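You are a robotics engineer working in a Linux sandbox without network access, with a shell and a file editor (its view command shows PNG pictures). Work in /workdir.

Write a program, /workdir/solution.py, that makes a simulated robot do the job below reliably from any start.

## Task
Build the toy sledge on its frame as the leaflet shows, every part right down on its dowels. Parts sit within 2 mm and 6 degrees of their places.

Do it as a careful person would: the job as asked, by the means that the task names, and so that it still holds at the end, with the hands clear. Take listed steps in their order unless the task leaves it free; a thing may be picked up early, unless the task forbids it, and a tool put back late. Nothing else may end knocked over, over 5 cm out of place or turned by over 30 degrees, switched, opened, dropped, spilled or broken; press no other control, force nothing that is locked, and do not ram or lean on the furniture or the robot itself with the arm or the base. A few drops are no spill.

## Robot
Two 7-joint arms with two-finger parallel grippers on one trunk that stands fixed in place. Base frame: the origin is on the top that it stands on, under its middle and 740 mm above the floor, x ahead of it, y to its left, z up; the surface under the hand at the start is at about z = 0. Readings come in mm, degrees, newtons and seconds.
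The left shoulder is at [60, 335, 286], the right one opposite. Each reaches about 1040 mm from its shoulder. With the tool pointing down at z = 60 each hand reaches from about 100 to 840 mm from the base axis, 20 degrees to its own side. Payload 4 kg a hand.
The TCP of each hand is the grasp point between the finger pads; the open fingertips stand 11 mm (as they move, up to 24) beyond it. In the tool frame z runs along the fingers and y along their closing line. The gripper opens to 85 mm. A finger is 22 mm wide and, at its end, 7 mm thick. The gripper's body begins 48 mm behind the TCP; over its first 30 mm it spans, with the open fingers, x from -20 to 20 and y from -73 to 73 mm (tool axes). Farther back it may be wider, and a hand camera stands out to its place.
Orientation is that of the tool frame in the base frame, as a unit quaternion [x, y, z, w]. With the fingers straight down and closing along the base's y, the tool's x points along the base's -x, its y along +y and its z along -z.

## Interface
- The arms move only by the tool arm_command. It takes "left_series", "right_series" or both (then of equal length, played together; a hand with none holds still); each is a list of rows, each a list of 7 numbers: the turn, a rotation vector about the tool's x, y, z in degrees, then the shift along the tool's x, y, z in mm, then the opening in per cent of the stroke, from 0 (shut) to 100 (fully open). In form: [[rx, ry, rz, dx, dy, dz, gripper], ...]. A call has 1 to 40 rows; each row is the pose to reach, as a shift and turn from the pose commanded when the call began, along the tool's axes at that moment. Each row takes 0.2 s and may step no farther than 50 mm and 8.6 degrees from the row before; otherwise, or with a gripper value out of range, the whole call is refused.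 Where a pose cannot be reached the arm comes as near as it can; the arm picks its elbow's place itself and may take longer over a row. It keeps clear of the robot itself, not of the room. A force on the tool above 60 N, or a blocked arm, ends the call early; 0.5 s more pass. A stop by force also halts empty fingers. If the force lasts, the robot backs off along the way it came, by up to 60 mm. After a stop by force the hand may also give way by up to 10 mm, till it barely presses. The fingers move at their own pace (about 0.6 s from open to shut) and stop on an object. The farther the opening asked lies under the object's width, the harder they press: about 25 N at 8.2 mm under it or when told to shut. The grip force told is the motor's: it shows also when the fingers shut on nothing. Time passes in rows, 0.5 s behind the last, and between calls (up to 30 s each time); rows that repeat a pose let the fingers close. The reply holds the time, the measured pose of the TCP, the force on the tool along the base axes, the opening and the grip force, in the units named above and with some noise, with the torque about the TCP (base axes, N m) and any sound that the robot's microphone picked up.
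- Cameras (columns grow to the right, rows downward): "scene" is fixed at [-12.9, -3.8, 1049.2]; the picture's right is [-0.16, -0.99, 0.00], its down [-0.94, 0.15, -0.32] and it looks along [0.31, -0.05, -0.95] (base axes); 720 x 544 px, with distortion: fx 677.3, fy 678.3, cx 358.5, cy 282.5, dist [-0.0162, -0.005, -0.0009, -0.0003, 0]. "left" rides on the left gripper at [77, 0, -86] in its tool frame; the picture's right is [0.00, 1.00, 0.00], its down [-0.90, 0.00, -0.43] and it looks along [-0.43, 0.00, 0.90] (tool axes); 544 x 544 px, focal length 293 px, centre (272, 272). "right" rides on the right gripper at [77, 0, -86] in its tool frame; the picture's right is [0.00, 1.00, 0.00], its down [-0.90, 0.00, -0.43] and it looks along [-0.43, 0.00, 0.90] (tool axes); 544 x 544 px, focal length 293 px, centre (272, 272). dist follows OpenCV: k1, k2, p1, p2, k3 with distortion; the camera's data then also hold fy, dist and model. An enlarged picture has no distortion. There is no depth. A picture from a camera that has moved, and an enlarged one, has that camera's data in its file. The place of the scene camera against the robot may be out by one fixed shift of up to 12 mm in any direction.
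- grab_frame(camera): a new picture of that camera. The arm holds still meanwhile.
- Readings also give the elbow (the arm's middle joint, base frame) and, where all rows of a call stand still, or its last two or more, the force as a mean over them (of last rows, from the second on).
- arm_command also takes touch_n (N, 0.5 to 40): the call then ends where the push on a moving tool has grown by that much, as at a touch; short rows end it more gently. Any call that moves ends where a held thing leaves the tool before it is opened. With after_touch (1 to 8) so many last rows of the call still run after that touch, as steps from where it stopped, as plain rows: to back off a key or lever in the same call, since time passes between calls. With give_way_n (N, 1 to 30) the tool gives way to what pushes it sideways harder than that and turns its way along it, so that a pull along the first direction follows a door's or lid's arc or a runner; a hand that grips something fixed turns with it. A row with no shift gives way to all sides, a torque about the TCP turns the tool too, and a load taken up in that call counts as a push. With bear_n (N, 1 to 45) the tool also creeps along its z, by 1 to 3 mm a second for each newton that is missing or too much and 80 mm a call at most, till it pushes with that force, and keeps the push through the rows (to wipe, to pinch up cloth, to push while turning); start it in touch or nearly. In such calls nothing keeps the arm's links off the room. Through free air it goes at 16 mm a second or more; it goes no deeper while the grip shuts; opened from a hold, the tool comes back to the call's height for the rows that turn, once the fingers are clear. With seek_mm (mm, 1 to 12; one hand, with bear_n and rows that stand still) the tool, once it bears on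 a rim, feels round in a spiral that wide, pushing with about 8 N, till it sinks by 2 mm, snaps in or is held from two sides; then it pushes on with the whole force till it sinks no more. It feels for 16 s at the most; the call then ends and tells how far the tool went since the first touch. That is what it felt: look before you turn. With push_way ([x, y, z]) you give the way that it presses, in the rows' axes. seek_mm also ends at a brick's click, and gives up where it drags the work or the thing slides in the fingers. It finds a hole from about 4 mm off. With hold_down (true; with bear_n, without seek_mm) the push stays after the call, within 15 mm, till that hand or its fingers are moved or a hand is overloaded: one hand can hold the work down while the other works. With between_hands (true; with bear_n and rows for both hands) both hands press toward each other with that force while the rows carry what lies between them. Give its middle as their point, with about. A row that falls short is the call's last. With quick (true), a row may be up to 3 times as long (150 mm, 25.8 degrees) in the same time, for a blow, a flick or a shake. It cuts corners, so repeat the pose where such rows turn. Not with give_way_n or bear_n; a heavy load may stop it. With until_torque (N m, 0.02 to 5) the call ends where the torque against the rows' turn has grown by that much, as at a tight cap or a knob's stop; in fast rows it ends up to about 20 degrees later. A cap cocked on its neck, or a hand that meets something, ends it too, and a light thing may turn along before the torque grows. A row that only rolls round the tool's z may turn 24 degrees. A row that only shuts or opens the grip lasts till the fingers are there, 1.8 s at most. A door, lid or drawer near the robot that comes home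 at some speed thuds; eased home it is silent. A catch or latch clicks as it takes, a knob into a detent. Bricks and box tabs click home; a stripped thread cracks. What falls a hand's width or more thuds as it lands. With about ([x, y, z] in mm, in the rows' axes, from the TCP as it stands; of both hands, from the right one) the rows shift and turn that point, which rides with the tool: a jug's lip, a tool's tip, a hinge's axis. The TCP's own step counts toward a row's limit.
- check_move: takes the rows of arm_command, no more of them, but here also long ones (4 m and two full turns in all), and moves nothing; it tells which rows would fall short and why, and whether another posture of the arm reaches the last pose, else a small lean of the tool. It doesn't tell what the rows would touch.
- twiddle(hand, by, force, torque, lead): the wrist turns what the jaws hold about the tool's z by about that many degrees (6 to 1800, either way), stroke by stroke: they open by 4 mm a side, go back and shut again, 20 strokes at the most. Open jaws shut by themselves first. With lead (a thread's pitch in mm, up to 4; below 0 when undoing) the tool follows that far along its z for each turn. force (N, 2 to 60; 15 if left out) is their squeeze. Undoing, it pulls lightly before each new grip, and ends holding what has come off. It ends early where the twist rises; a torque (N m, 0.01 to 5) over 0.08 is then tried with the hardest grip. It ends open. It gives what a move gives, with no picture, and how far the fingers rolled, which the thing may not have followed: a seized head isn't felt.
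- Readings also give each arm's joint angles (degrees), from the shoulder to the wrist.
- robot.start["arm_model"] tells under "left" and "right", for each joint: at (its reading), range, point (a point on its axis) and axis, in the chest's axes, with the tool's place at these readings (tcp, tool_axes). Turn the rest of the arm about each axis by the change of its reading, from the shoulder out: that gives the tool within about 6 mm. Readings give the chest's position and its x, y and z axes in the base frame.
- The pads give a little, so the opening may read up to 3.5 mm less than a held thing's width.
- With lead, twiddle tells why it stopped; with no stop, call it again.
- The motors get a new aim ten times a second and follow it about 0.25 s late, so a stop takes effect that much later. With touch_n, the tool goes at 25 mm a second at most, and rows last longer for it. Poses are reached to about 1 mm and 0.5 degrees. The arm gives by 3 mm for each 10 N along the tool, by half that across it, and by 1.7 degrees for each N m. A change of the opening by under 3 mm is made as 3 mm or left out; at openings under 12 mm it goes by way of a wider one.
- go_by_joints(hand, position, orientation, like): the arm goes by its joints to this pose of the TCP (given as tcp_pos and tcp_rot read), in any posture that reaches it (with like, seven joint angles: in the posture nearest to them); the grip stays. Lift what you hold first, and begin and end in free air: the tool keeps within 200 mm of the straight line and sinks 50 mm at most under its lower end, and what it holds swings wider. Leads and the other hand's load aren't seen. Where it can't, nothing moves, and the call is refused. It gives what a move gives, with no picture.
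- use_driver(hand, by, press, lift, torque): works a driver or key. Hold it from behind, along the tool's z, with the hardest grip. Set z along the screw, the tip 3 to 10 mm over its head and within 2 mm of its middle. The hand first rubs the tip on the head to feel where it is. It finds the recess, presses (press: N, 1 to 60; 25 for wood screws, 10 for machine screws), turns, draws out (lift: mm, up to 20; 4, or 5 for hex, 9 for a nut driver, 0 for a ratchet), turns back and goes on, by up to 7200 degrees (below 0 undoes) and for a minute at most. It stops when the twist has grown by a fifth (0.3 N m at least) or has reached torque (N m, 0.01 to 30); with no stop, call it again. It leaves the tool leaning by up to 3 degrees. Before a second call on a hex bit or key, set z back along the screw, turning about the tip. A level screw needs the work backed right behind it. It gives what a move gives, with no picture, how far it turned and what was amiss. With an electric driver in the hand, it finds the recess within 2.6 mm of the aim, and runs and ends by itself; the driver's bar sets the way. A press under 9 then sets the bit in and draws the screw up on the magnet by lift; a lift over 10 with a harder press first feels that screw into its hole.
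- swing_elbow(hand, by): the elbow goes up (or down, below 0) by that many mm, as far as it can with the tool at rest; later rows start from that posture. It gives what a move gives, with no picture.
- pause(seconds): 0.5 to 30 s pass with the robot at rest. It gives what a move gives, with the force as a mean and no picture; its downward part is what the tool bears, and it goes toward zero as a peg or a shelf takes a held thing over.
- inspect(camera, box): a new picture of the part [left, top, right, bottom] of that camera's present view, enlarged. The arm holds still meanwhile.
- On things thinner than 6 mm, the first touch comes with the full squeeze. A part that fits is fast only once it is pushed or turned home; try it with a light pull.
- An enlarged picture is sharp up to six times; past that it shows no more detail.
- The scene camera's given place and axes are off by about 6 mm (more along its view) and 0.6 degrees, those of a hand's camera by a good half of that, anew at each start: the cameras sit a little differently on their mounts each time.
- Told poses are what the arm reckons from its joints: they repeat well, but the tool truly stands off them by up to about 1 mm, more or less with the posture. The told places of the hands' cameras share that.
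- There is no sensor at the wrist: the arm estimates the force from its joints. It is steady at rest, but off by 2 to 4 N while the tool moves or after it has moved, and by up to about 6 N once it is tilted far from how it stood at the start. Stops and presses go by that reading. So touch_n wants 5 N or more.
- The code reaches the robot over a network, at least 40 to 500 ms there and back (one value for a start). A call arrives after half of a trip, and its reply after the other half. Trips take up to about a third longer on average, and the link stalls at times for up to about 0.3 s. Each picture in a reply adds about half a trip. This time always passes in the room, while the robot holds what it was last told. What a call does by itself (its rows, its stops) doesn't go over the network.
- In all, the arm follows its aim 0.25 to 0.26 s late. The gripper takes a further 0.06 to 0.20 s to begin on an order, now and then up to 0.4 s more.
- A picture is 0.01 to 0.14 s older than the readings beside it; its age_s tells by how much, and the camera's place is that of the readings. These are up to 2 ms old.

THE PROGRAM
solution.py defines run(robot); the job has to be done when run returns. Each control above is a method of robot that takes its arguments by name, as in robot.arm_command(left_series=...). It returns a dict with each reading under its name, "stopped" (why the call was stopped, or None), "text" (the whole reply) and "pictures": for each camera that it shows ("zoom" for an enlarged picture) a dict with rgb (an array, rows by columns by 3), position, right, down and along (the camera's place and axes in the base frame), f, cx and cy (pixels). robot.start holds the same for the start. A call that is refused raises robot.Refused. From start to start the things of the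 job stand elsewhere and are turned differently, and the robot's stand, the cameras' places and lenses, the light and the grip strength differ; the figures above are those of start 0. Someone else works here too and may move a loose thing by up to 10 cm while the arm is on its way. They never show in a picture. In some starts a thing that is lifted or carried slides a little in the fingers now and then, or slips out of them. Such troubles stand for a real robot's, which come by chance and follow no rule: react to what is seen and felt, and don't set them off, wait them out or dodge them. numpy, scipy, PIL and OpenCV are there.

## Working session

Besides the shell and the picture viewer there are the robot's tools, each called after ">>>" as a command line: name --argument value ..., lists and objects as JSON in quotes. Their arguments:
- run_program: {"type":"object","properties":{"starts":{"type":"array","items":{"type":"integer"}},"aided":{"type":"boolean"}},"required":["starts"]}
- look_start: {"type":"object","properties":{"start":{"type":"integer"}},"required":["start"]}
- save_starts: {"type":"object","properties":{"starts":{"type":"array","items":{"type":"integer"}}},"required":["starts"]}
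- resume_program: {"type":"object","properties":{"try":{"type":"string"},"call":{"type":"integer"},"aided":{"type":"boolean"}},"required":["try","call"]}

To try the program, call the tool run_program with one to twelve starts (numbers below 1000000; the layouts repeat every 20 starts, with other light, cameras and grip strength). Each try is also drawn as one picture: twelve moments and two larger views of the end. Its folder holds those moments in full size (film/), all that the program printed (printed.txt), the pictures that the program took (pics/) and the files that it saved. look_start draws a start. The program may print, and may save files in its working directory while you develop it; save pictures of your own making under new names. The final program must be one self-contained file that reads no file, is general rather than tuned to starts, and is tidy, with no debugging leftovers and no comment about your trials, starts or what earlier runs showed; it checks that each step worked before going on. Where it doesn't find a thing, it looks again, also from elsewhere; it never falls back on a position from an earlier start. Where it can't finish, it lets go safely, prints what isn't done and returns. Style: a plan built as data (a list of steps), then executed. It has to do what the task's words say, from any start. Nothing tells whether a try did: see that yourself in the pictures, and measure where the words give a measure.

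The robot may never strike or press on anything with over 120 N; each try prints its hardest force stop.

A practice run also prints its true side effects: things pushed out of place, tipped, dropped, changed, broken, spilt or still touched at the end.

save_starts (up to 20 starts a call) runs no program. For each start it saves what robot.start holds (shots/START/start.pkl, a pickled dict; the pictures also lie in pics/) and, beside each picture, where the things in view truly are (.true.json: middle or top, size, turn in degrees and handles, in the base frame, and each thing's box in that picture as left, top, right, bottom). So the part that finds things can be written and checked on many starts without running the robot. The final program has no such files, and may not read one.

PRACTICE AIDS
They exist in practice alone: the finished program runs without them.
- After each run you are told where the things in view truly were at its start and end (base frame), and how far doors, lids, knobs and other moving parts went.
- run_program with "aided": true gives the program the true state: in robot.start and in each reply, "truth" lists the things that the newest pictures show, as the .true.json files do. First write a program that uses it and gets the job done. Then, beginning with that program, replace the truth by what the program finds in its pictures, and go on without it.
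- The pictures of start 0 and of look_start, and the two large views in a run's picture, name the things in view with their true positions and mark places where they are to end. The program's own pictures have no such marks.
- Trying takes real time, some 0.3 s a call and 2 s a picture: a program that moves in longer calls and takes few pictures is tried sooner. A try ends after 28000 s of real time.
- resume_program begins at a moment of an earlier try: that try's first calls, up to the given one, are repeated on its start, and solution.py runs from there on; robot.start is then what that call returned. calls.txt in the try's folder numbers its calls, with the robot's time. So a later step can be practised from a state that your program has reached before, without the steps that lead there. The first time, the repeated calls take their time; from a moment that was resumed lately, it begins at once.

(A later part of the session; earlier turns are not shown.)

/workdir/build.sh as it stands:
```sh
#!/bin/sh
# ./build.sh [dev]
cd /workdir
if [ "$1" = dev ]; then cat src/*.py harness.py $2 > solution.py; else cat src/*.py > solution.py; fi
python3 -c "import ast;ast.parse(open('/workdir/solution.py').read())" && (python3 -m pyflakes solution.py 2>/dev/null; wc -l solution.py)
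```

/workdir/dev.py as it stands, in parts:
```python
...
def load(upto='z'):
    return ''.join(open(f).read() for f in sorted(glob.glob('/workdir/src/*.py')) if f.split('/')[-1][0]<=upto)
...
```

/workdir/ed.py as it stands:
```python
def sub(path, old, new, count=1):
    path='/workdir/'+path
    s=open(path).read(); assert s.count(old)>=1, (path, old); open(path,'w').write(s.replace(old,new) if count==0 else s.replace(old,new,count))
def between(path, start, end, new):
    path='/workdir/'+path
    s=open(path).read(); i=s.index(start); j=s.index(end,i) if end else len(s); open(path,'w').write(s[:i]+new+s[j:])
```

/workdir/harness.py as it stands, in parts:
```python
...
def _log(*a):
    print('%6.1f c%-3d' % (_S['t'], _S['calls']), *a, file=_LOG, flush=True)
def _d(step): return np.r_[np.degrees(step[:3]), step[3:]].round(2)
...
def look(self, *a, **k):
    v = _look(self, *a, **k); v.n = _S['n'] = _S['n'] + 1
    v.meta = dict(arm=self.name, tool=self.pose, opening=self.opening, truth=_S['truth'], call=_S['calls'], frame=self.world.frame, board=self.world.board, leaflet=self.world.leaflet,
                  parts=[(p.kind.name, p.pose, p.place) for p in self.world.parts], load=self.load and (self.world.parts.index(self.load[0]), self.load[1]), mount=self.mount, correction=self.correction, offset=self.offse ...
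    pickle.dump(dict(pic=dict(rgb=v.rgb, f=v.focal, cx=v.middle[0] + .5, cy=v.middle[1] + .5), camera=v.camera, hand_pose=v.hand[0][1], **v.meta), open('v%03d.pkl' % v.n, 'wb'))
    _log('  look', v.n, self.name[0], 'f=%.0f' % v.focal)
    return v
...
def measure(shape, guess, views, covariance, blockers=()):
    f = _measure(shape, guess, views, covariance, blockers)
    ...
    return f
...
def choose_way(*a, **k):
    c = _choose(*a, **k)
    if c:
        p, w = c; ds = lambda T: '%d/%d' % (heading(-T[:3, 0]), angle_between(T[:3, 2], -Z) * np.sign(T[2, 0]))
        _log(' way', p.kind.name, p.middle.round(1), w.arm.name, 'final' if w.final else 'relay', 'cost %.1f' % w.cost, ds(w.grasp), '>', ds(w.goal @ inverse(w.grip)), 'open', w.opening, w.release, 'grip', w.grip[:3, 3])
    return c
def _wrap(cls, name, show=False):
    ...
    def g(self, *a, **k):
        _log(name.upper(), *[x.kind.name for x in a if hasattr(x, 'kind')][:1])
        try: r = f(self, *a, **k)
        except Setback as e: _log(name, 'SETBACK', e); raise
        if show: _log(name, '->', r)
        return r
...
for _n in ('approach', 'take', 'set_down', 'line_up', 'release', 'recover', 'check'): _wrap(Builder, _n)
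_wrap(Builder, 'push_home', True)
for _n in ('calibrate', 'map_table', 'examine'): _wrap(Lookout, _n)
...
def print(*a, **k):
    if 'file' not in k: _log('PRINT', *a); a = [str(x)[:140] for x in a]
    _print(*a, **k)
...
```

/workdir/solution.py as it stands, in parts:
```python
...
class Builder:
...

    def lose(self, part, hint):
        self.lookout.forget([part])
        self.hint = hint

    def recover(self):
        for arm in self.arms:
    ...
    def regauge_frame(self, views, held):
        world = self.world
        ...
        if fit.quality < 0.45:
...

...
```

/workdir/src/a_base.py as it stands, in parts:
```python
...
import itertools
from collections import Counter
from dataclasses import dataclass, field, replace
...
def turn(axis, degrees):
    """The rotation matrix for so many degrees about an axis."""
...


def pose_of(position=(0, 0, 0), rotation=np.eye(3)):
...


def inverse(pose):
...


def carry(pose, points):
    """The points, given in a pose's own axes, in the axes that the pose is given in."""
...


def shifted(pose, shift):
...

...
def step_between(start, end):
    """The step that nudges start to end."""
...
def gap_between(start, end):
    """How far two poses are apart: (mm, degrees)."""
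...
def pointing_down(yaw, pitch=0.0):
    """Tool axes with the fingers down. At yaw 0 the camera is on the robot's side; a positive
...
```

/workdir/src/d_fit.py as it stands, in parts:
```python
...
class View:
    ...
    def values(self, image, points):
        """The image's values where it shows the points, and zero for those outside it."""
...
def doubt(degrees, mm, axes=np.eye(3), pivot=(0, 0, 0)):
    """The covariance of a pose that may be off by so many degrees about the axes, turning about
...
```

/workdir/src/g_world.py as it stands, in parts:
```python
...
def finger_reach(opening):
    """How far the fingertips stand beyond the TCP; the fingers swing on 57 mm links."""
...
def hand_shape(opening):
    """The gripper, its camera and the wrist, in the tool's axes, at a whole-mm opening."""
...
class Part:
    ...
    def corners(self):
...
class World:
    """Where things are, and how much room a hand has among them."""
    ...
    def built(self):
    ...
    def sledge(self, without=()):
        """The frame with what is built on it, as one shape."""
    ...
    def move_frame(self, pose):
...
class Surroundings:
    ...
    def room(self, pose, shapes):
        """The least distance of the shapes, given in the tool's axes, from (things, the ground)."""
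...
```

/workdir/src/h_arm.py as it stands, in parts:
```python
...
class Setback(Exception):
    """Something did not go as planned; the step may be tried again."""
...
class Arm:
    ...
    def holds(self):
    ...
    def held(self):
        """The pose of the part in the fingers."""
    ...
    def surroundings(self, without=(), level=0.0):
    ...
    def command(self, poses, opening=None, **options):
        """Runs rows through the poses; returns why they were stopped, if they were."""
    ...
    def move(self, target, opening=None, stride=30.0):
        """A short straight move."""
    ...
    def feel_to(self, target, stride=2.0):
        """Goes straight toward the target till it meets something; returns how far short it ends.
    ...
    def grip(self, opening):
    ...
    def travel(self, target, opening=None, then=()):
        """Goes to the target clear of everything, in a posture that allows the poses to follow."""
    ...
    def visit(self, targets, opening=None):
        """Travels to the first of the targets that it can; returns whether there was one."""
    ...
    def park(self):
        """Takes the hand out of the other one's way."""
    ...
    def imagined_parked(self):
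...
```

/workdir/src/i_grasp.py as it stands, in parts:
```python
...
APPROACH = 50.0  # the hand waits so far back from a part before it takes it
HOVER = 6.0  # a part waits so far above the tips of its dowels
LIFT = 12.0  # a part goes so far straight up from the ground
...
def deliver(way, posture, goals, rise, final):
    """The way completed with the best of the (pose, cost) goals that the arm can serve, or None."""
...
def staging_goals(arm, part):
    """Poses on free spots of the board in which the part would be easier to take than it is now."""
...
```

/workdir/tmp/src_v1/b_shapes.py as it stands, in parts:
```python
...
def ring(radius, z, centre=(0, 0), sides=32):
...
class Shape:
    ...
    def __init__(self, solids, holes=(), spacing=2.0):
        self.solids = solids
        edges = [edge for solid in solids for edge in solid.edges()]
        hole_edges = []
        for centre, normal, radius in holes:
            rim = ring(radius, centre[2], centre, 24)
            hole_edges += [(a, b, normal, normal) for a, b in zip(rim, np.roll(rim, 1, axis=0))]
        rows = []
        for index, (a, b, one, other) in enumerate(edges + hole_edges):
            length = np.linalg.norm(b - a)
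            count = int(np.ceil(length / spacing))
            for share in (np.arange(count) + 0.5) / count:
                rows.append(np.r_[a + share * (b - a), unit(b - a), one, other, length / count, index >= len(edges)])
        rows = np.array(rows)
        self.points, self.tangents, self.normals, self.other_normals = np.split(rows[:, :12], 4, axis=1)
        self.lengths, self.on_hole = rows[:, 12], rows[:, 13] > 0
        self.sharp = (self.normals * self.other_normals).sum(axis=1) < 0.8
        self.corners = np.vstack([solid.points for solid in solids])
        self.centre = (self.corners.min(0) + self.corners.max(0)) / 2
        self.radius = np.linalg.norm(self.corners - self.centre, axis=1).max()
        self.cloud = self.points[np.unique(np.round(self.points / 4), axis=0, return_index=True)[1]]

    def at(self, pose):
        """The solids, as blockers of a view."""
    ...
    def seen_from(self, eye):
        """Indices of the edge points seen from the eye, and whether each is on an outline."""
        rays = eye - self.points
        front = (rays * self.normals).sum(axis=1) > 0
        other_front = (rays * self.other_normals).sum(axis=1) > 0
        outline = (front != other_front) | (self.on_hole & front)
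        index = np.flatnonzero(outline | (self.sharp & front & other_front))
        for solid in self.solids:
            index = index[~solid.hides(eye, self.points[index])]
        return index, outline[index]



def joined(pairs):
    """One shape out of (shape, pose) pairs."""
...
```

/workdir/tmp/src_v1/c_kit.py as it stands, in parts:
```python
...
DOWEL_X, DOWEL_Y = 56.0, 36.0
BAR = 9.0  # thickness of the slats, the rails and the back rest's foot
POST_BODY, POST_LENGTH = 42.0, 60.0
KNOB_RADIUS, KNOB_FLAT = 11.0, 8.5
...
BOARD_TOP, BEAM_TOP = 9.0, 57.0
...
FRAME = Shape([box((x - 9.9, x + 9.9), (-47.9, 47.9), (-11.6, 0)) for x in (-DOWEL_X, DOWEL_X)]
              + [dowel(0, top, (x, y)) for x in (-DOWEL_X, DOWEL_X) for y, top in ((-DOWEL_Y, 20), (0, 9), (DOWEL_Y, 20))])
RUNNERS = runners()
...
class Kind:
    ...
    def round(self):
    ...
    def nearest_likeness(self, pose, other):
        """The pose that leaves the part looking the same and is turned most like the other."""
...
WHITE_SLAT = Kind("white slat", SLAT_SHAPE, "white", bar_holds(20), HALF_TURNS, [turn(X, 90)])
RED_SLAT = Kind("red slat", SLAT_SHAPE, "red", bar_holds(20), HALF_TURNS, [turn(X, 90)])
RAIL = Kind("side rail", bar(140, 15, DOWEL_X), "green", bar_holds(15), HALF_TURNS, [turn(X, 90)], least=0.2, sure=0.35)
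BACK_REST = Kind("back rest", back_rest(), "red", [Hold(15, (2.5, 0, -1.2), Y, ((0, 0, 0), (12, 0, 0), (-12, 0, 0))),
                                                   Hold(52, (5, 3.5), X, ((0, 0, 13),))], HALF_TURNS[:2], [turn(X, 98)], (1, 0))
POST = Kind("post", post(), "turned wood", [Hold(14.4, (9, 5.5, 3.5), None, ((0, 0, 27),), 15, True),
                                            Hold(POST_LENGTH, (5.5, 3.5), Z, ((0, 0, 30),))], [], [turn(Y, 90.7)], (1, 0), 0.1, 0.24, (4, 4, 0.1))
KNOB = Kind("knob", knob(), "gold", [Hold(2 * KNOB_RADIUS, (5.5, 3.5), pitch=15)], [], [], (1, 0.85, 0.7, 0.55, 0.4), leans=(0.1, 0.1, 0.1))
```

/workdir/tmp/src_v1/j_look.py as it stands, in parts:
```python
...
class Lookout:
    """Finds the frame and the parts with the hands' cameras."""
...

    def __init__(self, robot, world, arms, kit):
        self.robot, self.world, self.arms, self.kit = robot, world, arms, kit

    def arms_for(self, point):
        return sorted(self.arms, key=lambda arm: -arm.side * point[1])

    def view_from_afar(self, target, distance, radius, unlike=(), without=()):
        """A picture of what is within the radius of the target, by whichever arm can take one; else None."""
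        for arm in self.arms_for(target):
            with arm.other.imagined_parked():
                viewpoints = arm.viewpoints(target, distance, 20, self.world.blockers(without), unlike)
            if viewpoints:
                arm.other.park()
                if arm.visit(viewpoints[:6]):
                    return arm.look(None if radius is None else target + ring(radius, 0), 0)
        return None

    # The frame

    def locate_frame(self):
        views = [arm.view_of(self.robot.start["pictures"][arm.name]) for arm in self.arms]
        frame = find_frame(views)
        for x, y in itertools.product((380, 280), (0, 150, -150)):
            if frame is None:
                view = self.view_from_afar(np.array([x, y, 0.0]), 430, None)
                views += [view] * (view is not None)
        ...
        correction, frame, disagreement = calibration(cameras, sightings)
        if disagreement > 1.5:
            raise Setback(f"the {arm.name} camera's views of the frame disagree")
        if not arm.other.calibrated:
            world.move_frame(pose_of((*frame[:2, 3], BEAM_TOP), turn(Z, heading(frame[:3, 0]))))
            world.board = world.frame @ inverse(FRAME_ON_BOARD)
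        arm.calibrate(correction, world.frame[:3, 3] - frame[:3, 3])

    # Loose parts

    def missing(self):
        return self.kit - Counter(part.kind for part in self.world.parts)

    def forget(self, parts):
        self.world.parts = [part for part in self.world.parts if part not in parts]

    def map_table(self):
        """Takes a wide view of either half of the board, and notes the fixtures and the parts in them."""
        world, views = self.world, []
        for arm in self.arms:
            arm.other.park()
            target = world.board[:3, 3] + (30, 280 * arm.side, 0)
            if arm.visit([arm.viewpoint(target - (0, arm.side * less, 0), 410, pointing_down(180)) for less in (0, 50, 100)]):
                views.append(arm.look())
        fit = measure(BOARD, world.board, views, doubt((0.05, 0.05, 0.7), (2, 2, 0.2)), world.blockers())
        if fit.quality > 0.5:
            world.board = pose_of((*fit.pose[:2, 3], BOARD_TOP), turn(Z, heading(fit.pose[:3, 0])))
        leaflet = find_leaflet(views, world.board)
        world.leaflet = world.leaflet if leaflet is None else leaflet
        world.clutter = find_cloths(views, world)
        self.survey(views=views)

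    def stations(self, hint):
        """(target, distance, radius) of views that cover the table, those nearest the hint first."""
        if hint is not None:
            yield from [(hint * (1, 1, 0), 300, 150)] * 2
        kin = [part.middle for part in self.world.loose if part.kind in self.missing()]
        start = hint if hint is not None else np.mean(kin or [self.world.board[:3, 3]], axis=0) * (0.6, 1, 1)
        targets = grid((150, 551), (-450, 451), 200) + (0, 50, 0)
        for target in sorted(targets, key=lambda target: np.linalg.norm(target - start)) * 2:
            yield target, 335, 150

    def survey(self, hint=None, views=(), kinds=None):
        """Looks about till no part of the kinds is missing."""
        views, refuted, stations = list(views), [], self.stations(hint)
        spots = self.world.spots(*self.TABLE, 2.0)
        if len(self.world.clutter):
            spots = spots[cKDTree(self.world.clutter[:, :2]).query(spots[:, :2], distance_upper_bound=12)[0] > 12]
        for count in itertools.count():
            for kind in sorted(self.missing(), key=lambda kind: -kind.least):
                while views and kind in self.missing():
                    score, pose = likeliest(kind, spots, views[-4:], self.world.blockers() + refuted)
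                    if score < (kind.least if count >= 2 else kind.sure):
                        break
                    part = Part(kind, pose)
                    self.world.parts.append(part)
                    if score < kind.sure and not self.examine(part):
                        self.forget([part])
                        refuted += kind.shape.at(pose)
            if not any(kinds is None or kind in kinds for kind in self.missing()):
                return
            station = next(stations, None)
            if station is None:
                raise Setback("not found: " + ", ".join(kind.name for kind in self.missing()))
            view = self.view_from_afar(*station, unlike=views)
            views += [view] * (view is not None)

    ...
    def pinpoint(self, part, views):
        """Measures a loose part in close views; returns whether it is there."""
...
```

```bash
cd /workdir; cat > src/k_job.py <<'E'


# ----------------------------------------------------------------------------------------------
# Building
# ----------------------------------------------------------------------------------------------

@dataclass(eq=False)
class Fitting:
    """A part's place on the sledge, in the frame's axes, and how deep the dowels enter it there."""
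    kind: Kind
    position: tuple
    depth: float
    yaw: float = 0.0

    @property
    def place(self):
        return pose_of(self.position, turn(Z, self.yaw))

    @property
    def rise(self):
        return self.depth + HOVER


class Builder:
    PUSH = 14.0  # N
    ATTEMPTS = 8
    FUMBLES = ((0, 0), (0, 0), (0.9, 0.5), (-0.9, 0.5), (0, -1))  # how far off its aim each try to fit a part is
    PROUD = 1.2  # a part that stands higher than this is not right down

    def __init__(self, robot, kit):
        self.world = World()
        self.arms = {name: Arm(robot, name, self.world) for name in ("right", "left")}
        self.arms["right"].other, self.arms["left"].other = self.arms["left"], self.arms["right"]
        self.lookout = Lookout(robot, self.world, list(self.arms.values()), kit)

    def carry_out(self, step):
        """Does a step of the plan, again if need be; returns whether it was done."""
        for attempt in range(self.ATTEMPTS):
            try:
                if attempt:
                    self.recover()
                step.action(self, *step.arguments)
                return True
            except Setback as setback:
                print(f"{step.title}: {setback}")
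                self.lookout.stale |= attempt % 3 == 2
        return False

    # The steps

    def find_frame(self):
        self.lookout.locate_frame()

    def calibrate(self, name):
        self.lookout.calibrate(self.arms[name])

    def find_parts(self):
        self.lookout.map_table()

    def fit(self, fitting):
        """Builds one part in, by way of the board if it has to be turned first."""
        for _ in range(4):
            if self.filling(fitting):
                return self.check(fitting)
            self.lookout.survey(kinds=[fitting.kind])
            way = self.approach(fitting)
            self.take(way)
            if way.final:
                self.build_in(way, fitting)
            else:
                self.set_down(way)
        raise Setback("it is not upright yet")

    def withdraw(self):
        for arm in self.arms.values():
            arm.park()

    # Setbacks

    def recover(self):
        """Gets the hands empty and into the open again."""
        for arm in self.arms.values():
            if arm.load and not arm.holds():
                self.lookout.lose(arm.load.part, arm.held[:3, 3])
                arm.load = None
            if arm.pose[2, 3] < 190:
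                arm.feel_to(shifted(arm.aim, 30 * Z), 5)
            if arm.load:
                way = deliver(arm.load, arm.joints, staging_goals(arm, arm.load.part), LIFT, False)
                if way is None:
                    raise Setback("there is no room to set it down")
                arm.load = way
                self.set_down(way)

    def give_up(self):
        """Lets go of what is held, on whatever is under it if there is no better place, and withdraws."""
        with contextlib.suppress(Setback):
            self.recover()
        for arm in self.arms.values():
            with contextlib.suppress(Setback):
                if arm.load:
                    arm.feel_to(shifted(arm.aim, -arm.pose[2, 3] * Z), 5)
                    self.release(arm.load)
                arm.park()

    # Taking

    def choose(self, parts, fitting):
        way = choose_way(list(self.arms.values()), parts, fitting.place, fitting.rise)
        if way is None:
            raise Setback("no hand can take it as it lies")
        return way

    def approach(self, fitting):
        """Brings a hand over a part of the right kind and measures that; returns the way to take it."""
        way = self.choose([part for part in self.world.loose if part.kind is fitting.kind], fitting)
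        for count in range(4):
            arm, part, expected = way.arm, way.part, way.part.middle
            arm.other.park()
            views = []
            if arm.visit([way.ready @ pose_of((0, y, -back)) for back in (45, 20) for y in (55, -55)], way.opening):
                views.append(arm.look(part.corners, 22))
            arm.travel(way.ready, way.opening, [way.grasp])
            views.append(arm.look(part.corners, 22))
            if not self.lookout.pinpoint(part, views):
                self.lookout.lose(part, expected)
                raise Setback("it is no longer where it was")
            way = self.choose([part], fitting)
            in_place = count > 1 or way.arm is arm and np.less(gap_between(arm.pose, way.ready), (35, 50)).all()
            if in_place and np.linalg.norm(part.middle - expected) < 15:
                return way
        raise Setback("it does not look the same twice")

    def take(self, way):
        arm, part = way.arm, way.part
        arm.other.park()
        arm.travel(way.grasp @ pose_of((0, 0, 15 - APPROACH)), way.opening, [way.grasp])
        if arm.feel_to(way.grasp, 5) > 3:
            self.world.failures.append(way.grasp)
            self.lookout.stale = True
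            arm.move(way.ready)
            raise Setback("the fingers met something on their way down")
        arm.grip(0)
        way.grip = shifted(way.grip, (inverse(arm.pose) @ way.grasp)[:3, 3] * (1, 0, 1))
        arm.load = way
        if not arm.holds():
            arm.load = None
            self.world.failures.append(way.grasp)
            self.lookout.lose(part, part.middle)
            arm.grip(max(way.opening, arm.opening + 8))
            arm.move(way.ready)
            raise Setback("the fingers did not close on it")
        on_sledge = part.corners[:, 2].min() > BEAM_TOP - 5
        arm.move(shifted(arm.aim, (LIFT + 14 * on_sledge) * Z), stride=8)

    def regauge(self, way, view):
        """Measures how the part now sits in the fingers."""
        arm, part = way.arm, way.part
        pivot = carry(arm.pose, (0, 0, finger_reach(arm.opening) - 4)) - arm.held[:3, 3]
        firm, slid = (measure(part.kind.shape, arm.held, [view], doubt(degrees, mm, arm.pose[:3, :3], pivot))
                      for degrees, mm in (((0.6, 1.5, 0.6), (1.0, 0.5, 0.6)), ((1.5, 8, 1.5), (4, 0.7, 3))))
        fit = slid if slid.merit > 1.15 * firm.merit else firm
        if fit.quality < 0.3 or not arm.holds():
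            raise Setback("it is not to be seen in the fingers")
        part.pose, way.grip = fit.pose, inverse(arm.pose) @ fit.pose

    # Putting down

    def release(self, way):
        arm = way.arm
        arm.grip(way.release)
        arm.load = None
        arm.move(arm.aim @ pose_of((0, 0, -APPROACH)), stride=12)

    def set_down(self, way):
        arm, part = way.arm, way.part
        tool = way.goal @ inverse(way.grip)
        arm.travel(shifted(tool, (LIFT + 8) * Z), then=[tool])
        with contextlib.suppress(Setback):
            self.regauge(way, arm.look(carry(arm.held, part.kind.shape.corners)))
        tool = part.kind.nearest_likeness(way.goal, arm.held) @ inverse(way.grip)
        arm.move(shifted(tool, 8 * Z))
        arm.feel_to(shifted(tool, -2 * Z), 1.5)
        part.pose = arm.held
        self.release(way)

    def filling(self, fitting):
        """The part that is built in at the fitting's place, if any."""
        return next((part for part in self.world.built if gap_between(part.place, fitting.place)[0] < 1), None)

    def sight(self, way, fitting):
        """Measures the part in the fingers and the sledge; returns the tool's pose with the part right down."""
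        arm, part, world = way.arm, way.part, self.world
        view = arm.look(np.vstack([carry(arm.held, part.kind.shape.corners), carry(world.frame, FRAME.corners)]), 8)
        self.regauge(way, view)
        self.lookout.regauge_frame(view, part)
        return part.kind.nearest_likeness(world.frame @ fitting.place, part.pose) @ inverse(way.grip)

    def line_up(self, way, fitting):
        """Brings the part over its dowels; returns the tool's pose with the part right down."""
        arm = way.arm
        for _ in range(4):
            seat = self.sight(way, fitting)
            hover = shifted(seat, fitting.rise * Z)
            if np.less(gap_between(arm.pose, hover), (3, 1.5)).all():
                break
            arm.move(hover, stride=8)
        if arm.surroundings().room(seat, [hand_shape(round(arm.opening))])[0] < 0:
            raise Setback("it has slid too far in the fingers")
        return seat

    def lower(self, way, fitting, seat):
        """Lowers the part to the tips of its dowels in short moves, then onto them; returns whether they entered it."""
        arm = way.arm
        holes = carry(way.grip, way.part.kind.shape.hole_centres)
        for height in (4, 2, 2, 2, 2):
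            arm.move(shifted(seat, (fitting.depth + height) * Z))
            miss = np.linalg.norm((carry(arm.pose, holes) - carry(seat, holes))[:, :2], axis=1).max()
            if height == 2 and miss < 0.5:
                break
        arm.feel_to(shifted(seat, -2 * Z))
        return arm.pose[2, 3] - seat[2, 3] < fitting.depth - 3

    def press(self, arm):
        """Pushes down till nothing gives any more, then takes the push off."""
        give = self.PUSH * (0.15 + 0.15 * arm.pose[2, 2] ** 2)
        for _ in range(6):
            level = arm.pose[2, 3]
            arm.command(between(arm.aim, shifted(arm.aim, (level - give - arm.aim[2, 3]) * Z), 2))
            if level - arm.pose[2, 3] < give / 2:
                break
        arm.command([shifted(arm.aim, (arm.pose[2, 3] + 0.2 - arm.aim[2, 3]) * Z)])

    def build_in(self, way, fitting):
        arm, part, world = way.arm, way.part, self.world
        seat = way.goal @ inverse(way.grip)
        arm.travel(shifted(seat, (fitting.rise + 12) * Z), then=[seat])
        for fumble in self.FUMBLES:
            seat = self.line_up(way, fitting)
            if self.lower(way, fitting, shifted(seat, (*fumble, 0))):
                self.press(arm)
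                seat = self.sight(way, fitting)
                if np.less(gap_between(arm.pose, seat), (4, 2.5)).all():
                    part.pose = seat @ way.grip
                    part.place = inverse(world.frame) @ part.pose
                    return self.release(way)
            arm.move(shifted(arm.aim, (seat[2, 3] + fitting.rise - arm.aim[2, 3]) * Z), stride=5)
        raise Setback("it does not go onto its dowels")

    def check(self, fitting):
        """Makes sure that the part is right down, and presses it again if it is not."""
        part = self.filling(fitting)
        for presses_left in (2, 1, 0):
            pose = self.lookout.review(part)
            if pose is None:
                self.lookout.lose(part, part.middle)
                raise Setback("it is not on its dowels")
            holes = part.kind.shape.hole_centres
            if (carry(pose, holes) - carry(part.pose, holes))[:, 2].max() < self.PROUD:
                return
            if presses_left:
                self.press_again(carry(pose, part.kind.shape.corners))
        part.pose, part.place = pose, None
        raise Setback("it does not go right down")

    def press_again(self, corners):
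        """Presses with shut fingers on the top of what has these corners."""
        top = np.r_[(corners.min(0) + corners.max(0))[:2] / 2, corners[:, 2].max()]
        arm = self.lookout.arms_for(top)[0]
        tools = [pose_of(top + (finger_reach(0) + 14) * Z, pointing_down(yaw)) for yaw in range(0, 360, 30)]
        if arm.visit(sorted(tools, key=lambda tool: gap_between(arm.pose, tool)[1]), 0):
            arm.feel_to(shifted(arm.aim, -18 * Z))
            self.press(arm)
            arm.move(shifted(arm.aim, 40 * Z), stride=12)


# ----------------------------------------------------------------------------------------------
# The plan, in the leaflet's order
# ----------------------------------------------------------------------------------------------

Step = namedtuple("Step", "title action arguments", defaults=[()])

RAIL_LEVEL = BAR + POST_BODY + BAR / 2
SIDES = {"left": DOWEL_Y, "right": -DOWEL_Y}
ENDS = {"rear": -DOWEL_X, "front": DOWEL_X}
FITTINGS = {
    "middle slat": Fitting(WHITE_SLAT, (0, 0, BAR / 2), 9),
    **{f"{side} slat": Fitting(RED_SLAT, (0, y, BAR / 2), 20) for side, y in SIDES.items()},
    **{f"{end} {side} post": Fitting(POST, (x, y, BAR), 11) for end, x in ENDS.items() for side, y in SIDES.items()},
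    **{f"{side} rail": Fitting(RAIL, (0, y, RAIL_LEVEL), 18) for side, y in SIDES.items()},
    "back rest": Fitting(BACK_REST, (ENDS["rear"], 0, RAIL_LEVEL + BAR), 9, yaw=90),
    **{f"{side} knob": Fitting(KNOB, (ENDS["front"], y, RAIL_LEVEL + BAR / 2 + KNOB_FLAT), 9) for side, y in SIDES.items()},
}
PLAN = [
    Step("find the frame", Builder.find_frame),
    Step("calibrate the left camera", Builder.calibrate, ("left",)),
    Step("calibrate the right camera", Builder.calibrate, ("right",)),
    Step("find the parts", Builder.find_parts),
    *(Step(f"fit the {name}", Builder.fit, (fitting,)) for name, fitting in FITTINGS.items()),
    Step("take the hands clear", Builder.withdraw),
]


def run(robot):
    builder = Builder(robot, Counter(fitting.kind for fitting in FITTINGS.values()))
    for number, step in enumerate(PLAN):
        if not builder.carry_out(step):
            builder.give_up()
            print("Not done: " + "; ".join(step.title for step in PLAN[number:]))
            return
    print("The sledge is built.")
E
python3 - <<'E'
from ed import *
sub('src/a_base.py','import Counter','import Counter, namedtuple')
sub('src/b_shapes.py',"""        self.solids = solids
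""","""        self.solids, self.hole_centres = solids, [centre for centre, _, _ in holes]
""")
sub('src/b_shapes.py',"""outline[index]



def joined""","""outline[index]


def joined""")
L='src/j_look.py'
between(L,"    def __init__(self, robot, world, arms, kit):","    # The frame",'''    def __init__(self, robot, world, arms, kit):
        self.robot, self.world, self.arms, self.kit = robot, world, arms, kit
        self.hint = None  # near where a lost part should be
        self.stale = False  # whether the loose parts should all be found anew

    def arms_for(self, point):
        """The arms, the handier one for the point first."""
        return sorted(self.arms, key=lambda arm: 300 * arm.parked - arm.side * point[1])

    def view_from_afar(self, target, distance, radius, unlike=(), without=(), slant=20):
        """A picture of what is within the radius of the target, by whichever arm can take one; else None."""
        for arm in self.arms_for(target):
            with arm.other.imagined_parked():
                viewpoints = arm.viewpoints(target, distance, slant, self.world.blockers(without), unlike)
            if viewpoints:
                arm.other.park()
                if arm.visit(viewpoints[:6]):
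                    return arm.look(None if radius is None else target + ring(radius, 0), 0)
        return None

''')
sub(L,"""    # Loose parts
""",'''    def regauge_frame(self, view, part):
        """Measures the frame, with all that is built on it but the part."""
        world = self.world
        blockers = RUNNERS.at(world.frame) + part.kind.shape.at(part.pose)
        fit = measure(world.sledge([part]), world.frame, [view], doubt((0.15, 0.15, 1.0), (1.5, 1.5, 0.5)), blockers)
        if fit.quality < 0.45:
            raise Setback("the frame is not where it was")
        world.move_frame(fit.pose)

    def review(self, part):
        """The pose in which a part is seen on its dowels from the side, or None if it is not there."""
        views = []
        for _ in range(3):
            view = self.view_from_afar(part.middle, 190, 100, views, [part], 55)
            if view is None:
                raise Setback("the sledge cannot be seen from the side")
            views.append(view)
            self.regauge_frame(view, part)
            fit = measure(part.kind.shape, part.pose, [view], doubt((1, 2, 0.3), (0.2, 0.2, 3), part.pose[:3, :3]), self.world.blockers([part]))
            if fit.quality > 0.55:
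                return fit.pose
        return None

    # Loose parts
''')
sub(L,'''    def map_table(self):''','''    def lose(self, part, hint):
        self.forget([part])
        self.hint = hint

    def map_table(self):''')
sub(L,'''        world, views = self.world, []
        for arm in self.arms:
            arm.other.park()
            target''','''        world, views = self.world, []
        self.forget(world.loose)
        self.stale = False
        for arm in self.arms:
            arm.other.park()
            target''')
sub(L,'''    def stations(self, hint):
        """(target, distance, radius) of views that cover the table, those nearest the hint first."""
''','''    def stations(self):
        """(target, distance, radius) of views that cover the table, those nearest the hint first."""
        hint = self.hint
''')
sub(L,'''    def survey(self, hint=None, views=(), kinds=None):
        """Looks about till no part of the kinds is missing."""
        views, refuted, stations = list(views), [], self.stations(hint)
''','''    def survey(self, views=(), kinds=None):
        """Looks about till no part of the kinds is missing."""
        if self.stale:
            self.map_table()
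        views, refuted, stations = list(views), [], self.stations()
''')
sub(L,'''for kind in self.missing()):
                return
''','''for kind in self.missing()):
                self.hint = self.hint if self.missing() else None
                return
''')
# harness
H='harness.py'
sub(H,"load=self.load and (self.world.parts.index(self.load[0]), self.load[1])","load=self.load and (self.world.parts.index(self.load.part), self.load.grip)")
sub(H,"p, w = c;","p, w = c.part, c;")
sub(H,"*[x.kind.name for x in a if hasattr(x, 'kind')][:1]","*[getattr(x, 'part', x).kind.name for x in a if hasattr(getattr(x, 'part', x), 'kind')][:1]")
sub(H,"_wrap(Builder, 'push_home', True)","""_wrap(Builder, 'lower', True); _wrap(Builder, 'press_again')
_cmd = Arm.command
def _command(self, poses, opening=None, **o):
    r = _cmd(self, poses, opening, **o); _log('      miss', _d(step_between(list(poses)[-1], self.pose))); return r
Arm.command = _command
_sight = Builder.sight
def _sight2(self, way, f):
    s = _sight(self, way, f); _log(' sight: tool - seat', _d(step_between(s, way.arm.pose))); return s
Builder.sight = _sight2""")
E
grep -n "map_table" -A22 src/j_look.py | sed -n 1,30p; ./build.sh dev
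```

```text
106:    def map_table(self):
107-        """Takes a wide view of either half of the board, and notes the fixtures and the parts in them."""
108-        world, views = self.world, []
109-        self.forget(world.loose)
110-        self.stale = False
111-        for arm in self.arms:
112-            arm.other.park()
113-            target = world.board[:3, 3] + (30, 280 * arm.side, 0)
114-            if arm.visit([arm.viewpoint(target - (0, arm.side * less, 0), 410, pointing_down(180)) for less in (0, 50, 100)]):
115-                views.append(arm.look())
116-        fit = measure(BOARD, world.board, views, doubt((0.05, 0.05, 0.7), (2, 2, 0.2)), world.blockers())
117-        if fit.quality > 0.5:
118-            world.board = pose_of((*fit.pose[:2, 3], BOARD_TOP), turn(Z, heading(fit.pose[:3, 0])))
119-        leaflet = find_leaflet(views, world.board)
120-        world.leaflet = world.leaflet if leaflet is None else leaflet
121-        world.clutter = find_cloths(views, world)
122-        self.survey(views=views)
123-
124-    def stations(self):
125-        """(target, distance, radius) of views that cover the table, those nearest the hint first."""
126-        hint = self.hint
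127-        if hint is not None:
128-            yield from [(hint * (1, 1, 0), 300, 150)] * 2
--
138:            self.map_table()
139-        views, refuted, stations = list(views), [], self.stations()
140-        spots = self.world.spots(*self.TABLE, 2.0)
141-        if len(self.world.clutter):
142-            spots = spots[cKDTree(self.world.clutter[:, :2]).query(spots[:, :2], distance_upper_bound=12)[0] > 12]
143-        for count in itertools.count():
2064 solution.py
```

```bash
cd /workdir; python3 - <<'E'
from ed import *
sub('src/j_look.py',"""        self.survey(views=views)
""","""        with contextlib.suppress(Setback):
            self.survey(views=views)
""")
E
./build.sh dev
```

```text
2065 solution.py
```

>>> run_program --starts '[5,4,0,9]' --aided true

```text
start 5: the program ran to its end; ended at 869 s after 349 calls; force stops 0; side effects: none; picture: runs/011_start5/film.png
truly, at the start (base frame, mm): deck slat middle [337.0, 336.0, 14.0], turned -90.0 degrees; deck slat middle [279.0, 336.0, 14.0], turned -90.0 degrees; deck slat middle [395.0, 336.0, 14.0], turned -90.0 degrees; turned post middle [168.0, -104.0, 30.0], turned -121.0 degrees; turned post middle [305.0, -222.0, 39.0], turned -135.0 degrees; turned post middle [258.0, -295.0, 39.0], turned -60.0 degrees; turned post middle [201.0, -341.0, 30.0], turned 31.0 degrees; side rail middle [508.0, -194.0, 14.0], turned -2.0 degrees; side rail middle [395.0, -157.0, 14.0], turned 98.0 degrees; back rest middle [468.0, 431.0, 30.0], turned -49.0 degrees; glitter knob middle [395.0, -318.0, 19.0], turned -119.0 degrees; glitter knob middle [515.0, -290.0, 19.0], turned 29.0 degrees; sledge frame middle [414.0, 64.0, 45.0], turned -90.0 degrees; sledge kit board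 middle [364.0, 66.0, 9.0], turned -90.0 degrees; sledge leaflet middle [656.0, 54.0, 133.0], turned -94.0 degrees; green t-shirt middle [383.0, 603.0, 32.0], its own corners (two of the hem, then the upper outer ends) [[378.0, 682.0, 1.0], [387.0, 610.0, 1.0], [285.0, 554.0, 1.0], [460.0, 658.0, 1.0]], the middle of its top edge [361.0, 519.0, 5.0], 20% lying open
truly, at the end (base frame, mm): deck slat middle [413.0, 77.0, 62.0], turned -90.0 degrees; deck slat middle [378.0, 78.0, 62.0], turned 90.0 degrees; deck slat middle [449.0, 77.0, 62.0], turned -90.0 degrees; turned post middle [378.0, 133.0, 96.0], turned 165.0 degrees; turned post middle [450.0, 133.0, 96.0], turned -180.0 degrees; turned post middle [450.0, 21.0, 96.0], turned -105.0 degrees; turned post middle [377.0, 21.0, 96.0], turned 1.0 degrees; side rail middle [377.0, 77.0, 112.0], turned 90.0 degrees; side rail middle [450.0, 77.0, 112.0], turned 90.0 degrees; back rest middle [414.0, 133.0, 137.0], turned 180.0 degrees; glitter knob middle [378.0, 21.0, 127.0], turned -119.0 degrees; glitter knob middle [450.0, 22.0, 127.0], turned 44.0 degrees; red velvet cloth middle [348.0, -456.0, 20.0], its own corners [[415.0, -507.0, 2.0], [376.0, -415.0, 0.0], [349.0, -345.0, 0.0], [281.0, -446.0, 2.0]], 17% lying open; green t-shirt middle [383.0, 603.0, 32.0], its own corners (two of the hem, then the upper outer ends) [[378.0, 682.0, 1.0], [387.0, 610.0, 1.0], [285.0, 554.0, 1.0], [460.0, 658.0, 1.0]], the middle of its top edge [361.0, 519.0, 5.0], 20% lying open; sledge frame middle [414.0, 65.0, 45.0], turned -90.0 degrees
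The sledge is built.
sim 868 s, real 1682 s, 90 pictures

start 4: the program ran to its end; ended at 1022 s after 420 calls; force stops 0; side effects: none; picture: runs/011_start4/film.png
truly, at the start (base frame, mm): deck slat middle [337.0, 236.0, 14.0], turned -90.0 degrees; deck slat middle [290.0, 250.0, 14.0], turned -100.0 degrees; deck slat middle [423.0, 198.0, 14.0], turned -84.0 degrees; turned post middle [220.0, -202.0, 39.0], turned 70.0 degrees; turned post middle [277.0, -427.0, 39.0], turned 19.0 degrees; turned post middle [276.0, -259.0, 39.0], turned -96.0 degrees; turned post middle [230.0, -291.0, 39.0], turned -88.0 degrees; side rail middle [354.0, -304.0, 14.0], turned -90.0 degrees; side rail middle [413.0, -332.0, 14.0], turned 88.0 degrees; back rest middle [509.0, 301.0, 30.0], turned -143.0 degrees; glitter knob middle [516.0, -261.0, 19.0], turned -117.0 degrees; glitter knob middle [472.0, -392.0, 19.0], turned -138.0 degrees; sledge frame middle [414.0, -36.0, 45.0], turned -90.0 degrees; sledge leaflet middle [669.0, -116.0, 133.0], turned -89.0 degrees; sledge kit board middle [364.0, -34.0, 9.0], turned -90.0 degrees; green t-shirt middle [383.0, 503.0, 32.0], its own corners (two of the hem, then the upper outer ends) [[378.0, 582.0, 1.0], [387.0, 510.0, 1.0], [285.0, 454.0, 1.0], [460.0, 558.0, 1.0]], the middle of its top edge [361.0, 419.0, 5.0], 20% lying open
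truly, at the end (base frame, mm): deck slat middle [415.0, -26.0, 62.0], turned -90.0 degrees; deck slat middle [379.0, -25.0, 62.0], turned -90.0 degrees; deck slat middle [451.0, -26.0, 62.0], turned -90.0 degrees; turned post middle [451.0, -81.0, 96.0], turned 129.0 degrees; turned post middle [379.0, 31.0, 96.0], turned -8.0 degrees; turned post middle [379.0, -81.0, 96.0], turned -12.0 degrees; side rail middle [379.0, -25.0, 112.0], turned -90.0 degrees; side rail middle [451.0, -25.0, 112.0], turned 90.0 degrees; back rest middle [415.0, 30.0, 137.0], turned 180.0 degrees; glitter knob middle [451.0, -81.0, 127.0], turned -105.0 degrees; glitter knob middle [379.0, -81.0, 127.0], turned -106.0 degrees; green t-shirt middle [383.0, 503.0, 32.0], its own corners (two of the hem, then the upper outer ends) [[378.0, 582.0, 1.0], [387.0, 510.0, 1.0], [285.0, 454.0, 1.0], [460.0, 558.0, 1.0]], the middle of its top edge [361.0, 419.0, 5.0], 20% lying open; red velvet cloth middle [348.0, -556.0, 20.0], its own corners [[416.0, -607.0, 2.0], [376.0, -515.0, 0.0], [349.0, -445.0, 0.0], [281.0, -546.0, 2.0]], 17% lying open
fit the right slat: it does not go onto its dowels
The sledge is built.
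sim 1022 s, real 1984 s, 98 pictures

start 0: the program ran to its end; ended at 798 s after 253 calls; force stops 0; side effects: none; picture: runs/011_start0/film.png
truly, at the start (base frame, mm): deck slat middle [337.0, 236.0, 14.0], turned -90.0 degrees; deck slat middle [279.0, 236.0, 14.0], turned -90.0 degrees; deck slat middle [422.0, 233.0, 14.0], turned -84.0 degrees; turned post middle [206.0, -238.0, 39.0], turned -18.0 degrees; turned post middle [306.0, -307.0, 39.0], turned 6.0 degrees; turned post middle [204.0, -406.0, 39.0], turned 139.0 degrees; turned post middle [293.0, -273.0, 39.0], turned 59.0 degrees; side rail middle [521.0, -294.0, 14.0], turned 78.0 degrees; side rail middle [382.0, -354.0, 14.0], turned 95.0 degrees; back rest middle [489.0, 201.0, 30.0], turned -54.0 degrees; glitter knob middle [333.0, -378.0, 19.0], turned 146.0 degrees; glitter knob middle [427.0, -327.0, 19.0], turned -172.0 degrees; sledge frame middle [414.0, -36.0, 45.0], turned -90.0 degrees; sledge kit board middle [364.0, -34.0, 9.0], turned -90.0 degrees; sledge leaflet middle [663.0, -51.0, 133.0], turned -89.0 degrees; red velvet cloth middle [348.0, -556.0, 20.0], its own corners [[416.0, -607.0, 2.0], [376.0, -515.0, 0.0], [349.0, -445.0, 0.0], [281.0, -546.0, 2.0]], 17% lying open
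truly, at the end (base frame, mm): deck slat middle [415.0, -26.0, 62.0], turned -90.0 degrees; deck slat middle [379.0, -26.0, 62.0], turned 90.0 degrees; deck slat middle [450.0, -26.0, 62.0], turned -90.0 degrees; turned post middle [451.0, -82.0, 96.0], turned 40.0 degrees; turned post middle [379.0, 30.0, 96.0], turned 111.0 degrees; turned post middle [422.0, -151.0, 21.0], turned -160.0 degrees; turned post middle [451.0, 30.0, 96.0], turned 134.0 degrees; side rail middle [521.0, -294.0, 14.0], turned 78.0 degrees; side rail middle [382.0, -354.0, 14.0], turned 95.0 degrees; back rest middle [489.0, 201.0, 30.0], turned -54.0 degrees; glitter knob middle [333.0, -378.0, 19.0], turned 146.0 degrees; glitter knob middle [427.0, -327.0, 19.0], turned -172.0 degrees; green t-shirt middle [383.0, 503.0, 32.0], its own corners (two of the hem, then the upper outer ends) [[378.0, 582.0, 1.0], [387.0, 510.0, 1.0], [285.0, 454.0, 1.0], [460.0, 558.0, 1.0]], the middle of its top edge [361.0, 419.0, 5.0], 20% lying open; red velvet cloth middle [348.0, -556.0, 20.0], its own corners [[416.0, -607.0, 2.0], [376.0, -515.0, 0.0], [349.0, -445.0, 0.0], [281.0, -546.0, 2.0]], 17% lying open
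fit the right slat: the left arm did not get where it was sent (stopped in row 2 (left hand): the held thing left the tool; the commanded po
fit the front right post: the right arm did not get where it was sent (stopped in row 13 (right hand): the held thing left the tool; the com
fit the front right post: no hand can take it as it lies
fit the front right post: no hand can take it as it lies
fit the front right post: no hand can take it as it lies
fit the front right post: no hand can take it as it lies
fit the front right post: no hand can take it as it lies
fit the front right post: no hand can take it as it lies
fit the front right post: no hand can take it as it lies
Not done: fit the front right post; fit the left rail; fit the right rail; fit the back rest; fit the left knob; fit the right knob; take th
sim 798 s, real 1777 s, 71 pictures

start 9: the program ran to its end; ended at 851 s after 332 calls; force stops 0; side effects: none; picture: runs/011_start9/film.png
truly, at the start (base frame, mm): deck slat middle [357.0, 261.0, 14.0], turned -65.0 degrees; deck slat middle [272.0, 276.0, 14.0], turned 84.0 degrees; deck slat middle [430.0, 224.0, 14.0], turned -88.0 degrees; turned post middle [311.0, -278.0, 39.0], turned 85.0 degrees; turned post middle [265.0, -360.0, 39.0], turned 79.0 degrees; turned post middle [201.0, -396.0, 39.0], turned 73.0 degrees; turned post middle [219.0, -248.0, 39.0], turned -86.0 degrees; side rail middle [369.0, -249.0, 14.0], turned 100.0 degrees; side rail middle [371.0, -376.0, 14.0], turned 161.0 degrees; back rest middle [495.0, 281.0, 30.0], turned 108.0 degrees; glitter knob middle [518.0, -301.0, 19.0], turned 148.0 degrees; glitter knob middle [567.0, -407.0, 10.0], turned -41.0 degrees; sledge frame middle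 [414.0, -36.0, 45.0], turned -90.0 degrees; sledge leaflet middle [659.0, -95.0, 133.0], turned -92.0 degrees; sledge kit board middle [364.0, -34.0, 9.0], turned -90.0 degrees
truly, at the end (base frame, mm): deck slat middle [414.0, -26.0, 62.0], turned -90.0 degrees; deck slat middle [379.0, -26.0, 62.0], turned -90.0 degrees; deck slat middle [450.0, -25.0, 62.0], turned -90.0 degrees; turned post middle [450.0, 31.0, 96.0], turned 173.0 degrees; turned post middle [378.0, 30.0, 96.0], turned -159.0 degrees; turned post middle [379.0, -82.0, 96.0], turned 58.0 degrees; turned post middle [451.0, -81.0, 96.0], turned -12.0 degrees; side rail middle [450.0, -25.0, 112.0], turned 91.0 degrees; side rail middle [378.0, -26.0, 112.0], turned -90.0 degrees; back rest middle [414.0, 31.0, 137.0], turned 0.0 degrees; glitter knob middle [518.0, -301.0, 19.0], turned 148.0 degrees; glitter knob middle [539.0, -115.0, 10.0], turned 159.0 degrees; green t-shirt middle [383.0, 503.0, 32.0], its own corners (two of the hem, then the upper outer ends) [[378.0, 582.0, 1.0], [387.0, 510.0, 1.0], [285.0, 454.0, 1.0], [460.0, 558.0, 1.0]], the middle of its top edge [361.0, 419.0, 5.0], 20% lying open; red velvet cloth middle [348.0, -556.0, 20.0], its own corners [[416.0, -607.0, 2.0], [376.0, -515.0, 0.0], [349.0, -445.0, 0.0], [281.0, -546.0, 2.0]], 17% lying open
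fit the left knob: it does not go onto its dowels
fit the left knob: there is no room to set it down
fit the left knob: there is no room to set it down
fit the left knob: there is no room to set it down
fit the left knob: there is no room to set it down
fit the left knob: there is no room to set it down
fit the left knob: there is no room to set it down
fit the left knob: there is no room to set it down
Not done: fit the left knob; fit the right knob; take the hands clear
sim 850 s, real 1676 s, 85 pictures
```

View /workdir/runs/011_start5/film.png

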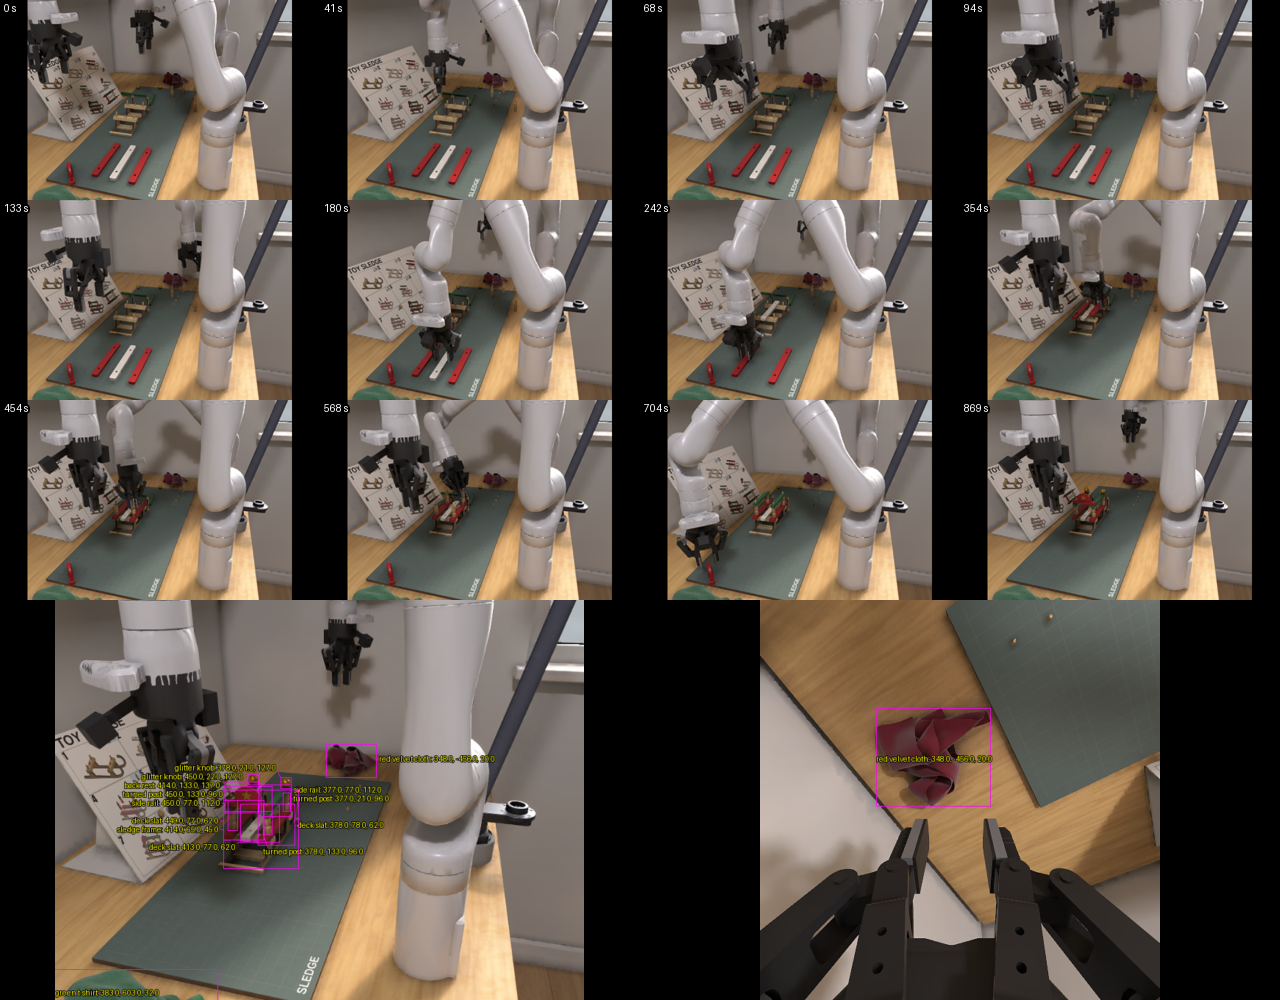

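```bash
cd /workdir; grep -h "lower ->\|PRINT\|PRESS_AGAIN" runs/011_start4/dev.txt | awk '{print $1,$3,$4,$5}' | tr '\n' ';'; echo; grep -n "PRINT" runs/011_start0/dev.txt | head -3 | cut -c1-330
```

```text
166.9 lower -> True;229.2 lower -> True;307.2 lower -> False;324.5 lower -> False;337.6 lower -> False;349.2 lower -> False;362.0 lower -> False;363.4 PRINT fit the;420.0 lower -> True;483.2 lower -> True;540.3 lower -> True;599.6 lower -> True;655.8 lower -> True;709.4 lower -> True;767.8 lower -> True;827.5 lower -> False;844.0 lower -> False;864.4 lower -> False;878.1 lower -> True;944.4 lower -> True;1000.8 lower -> True;1021.7 PRINT The sledge;1021.7 PRINT sim 1022;
277: 273.3 c99  PRINT fit the right slat: the left arm did not get where it was sent (stopped in row 2 (left hand): the held thing left the tool; the commanded pose is now the measured one)
592: 512.3 c211 PRINT fit the front right post: the right arm did not get where it was sent (stopped in row 13 (right hand): the held thing left the tool; the commanded pose is now the measured one)
602: 517.1 c214 PRINT fit the front right post: no hand can take it as it lies
```

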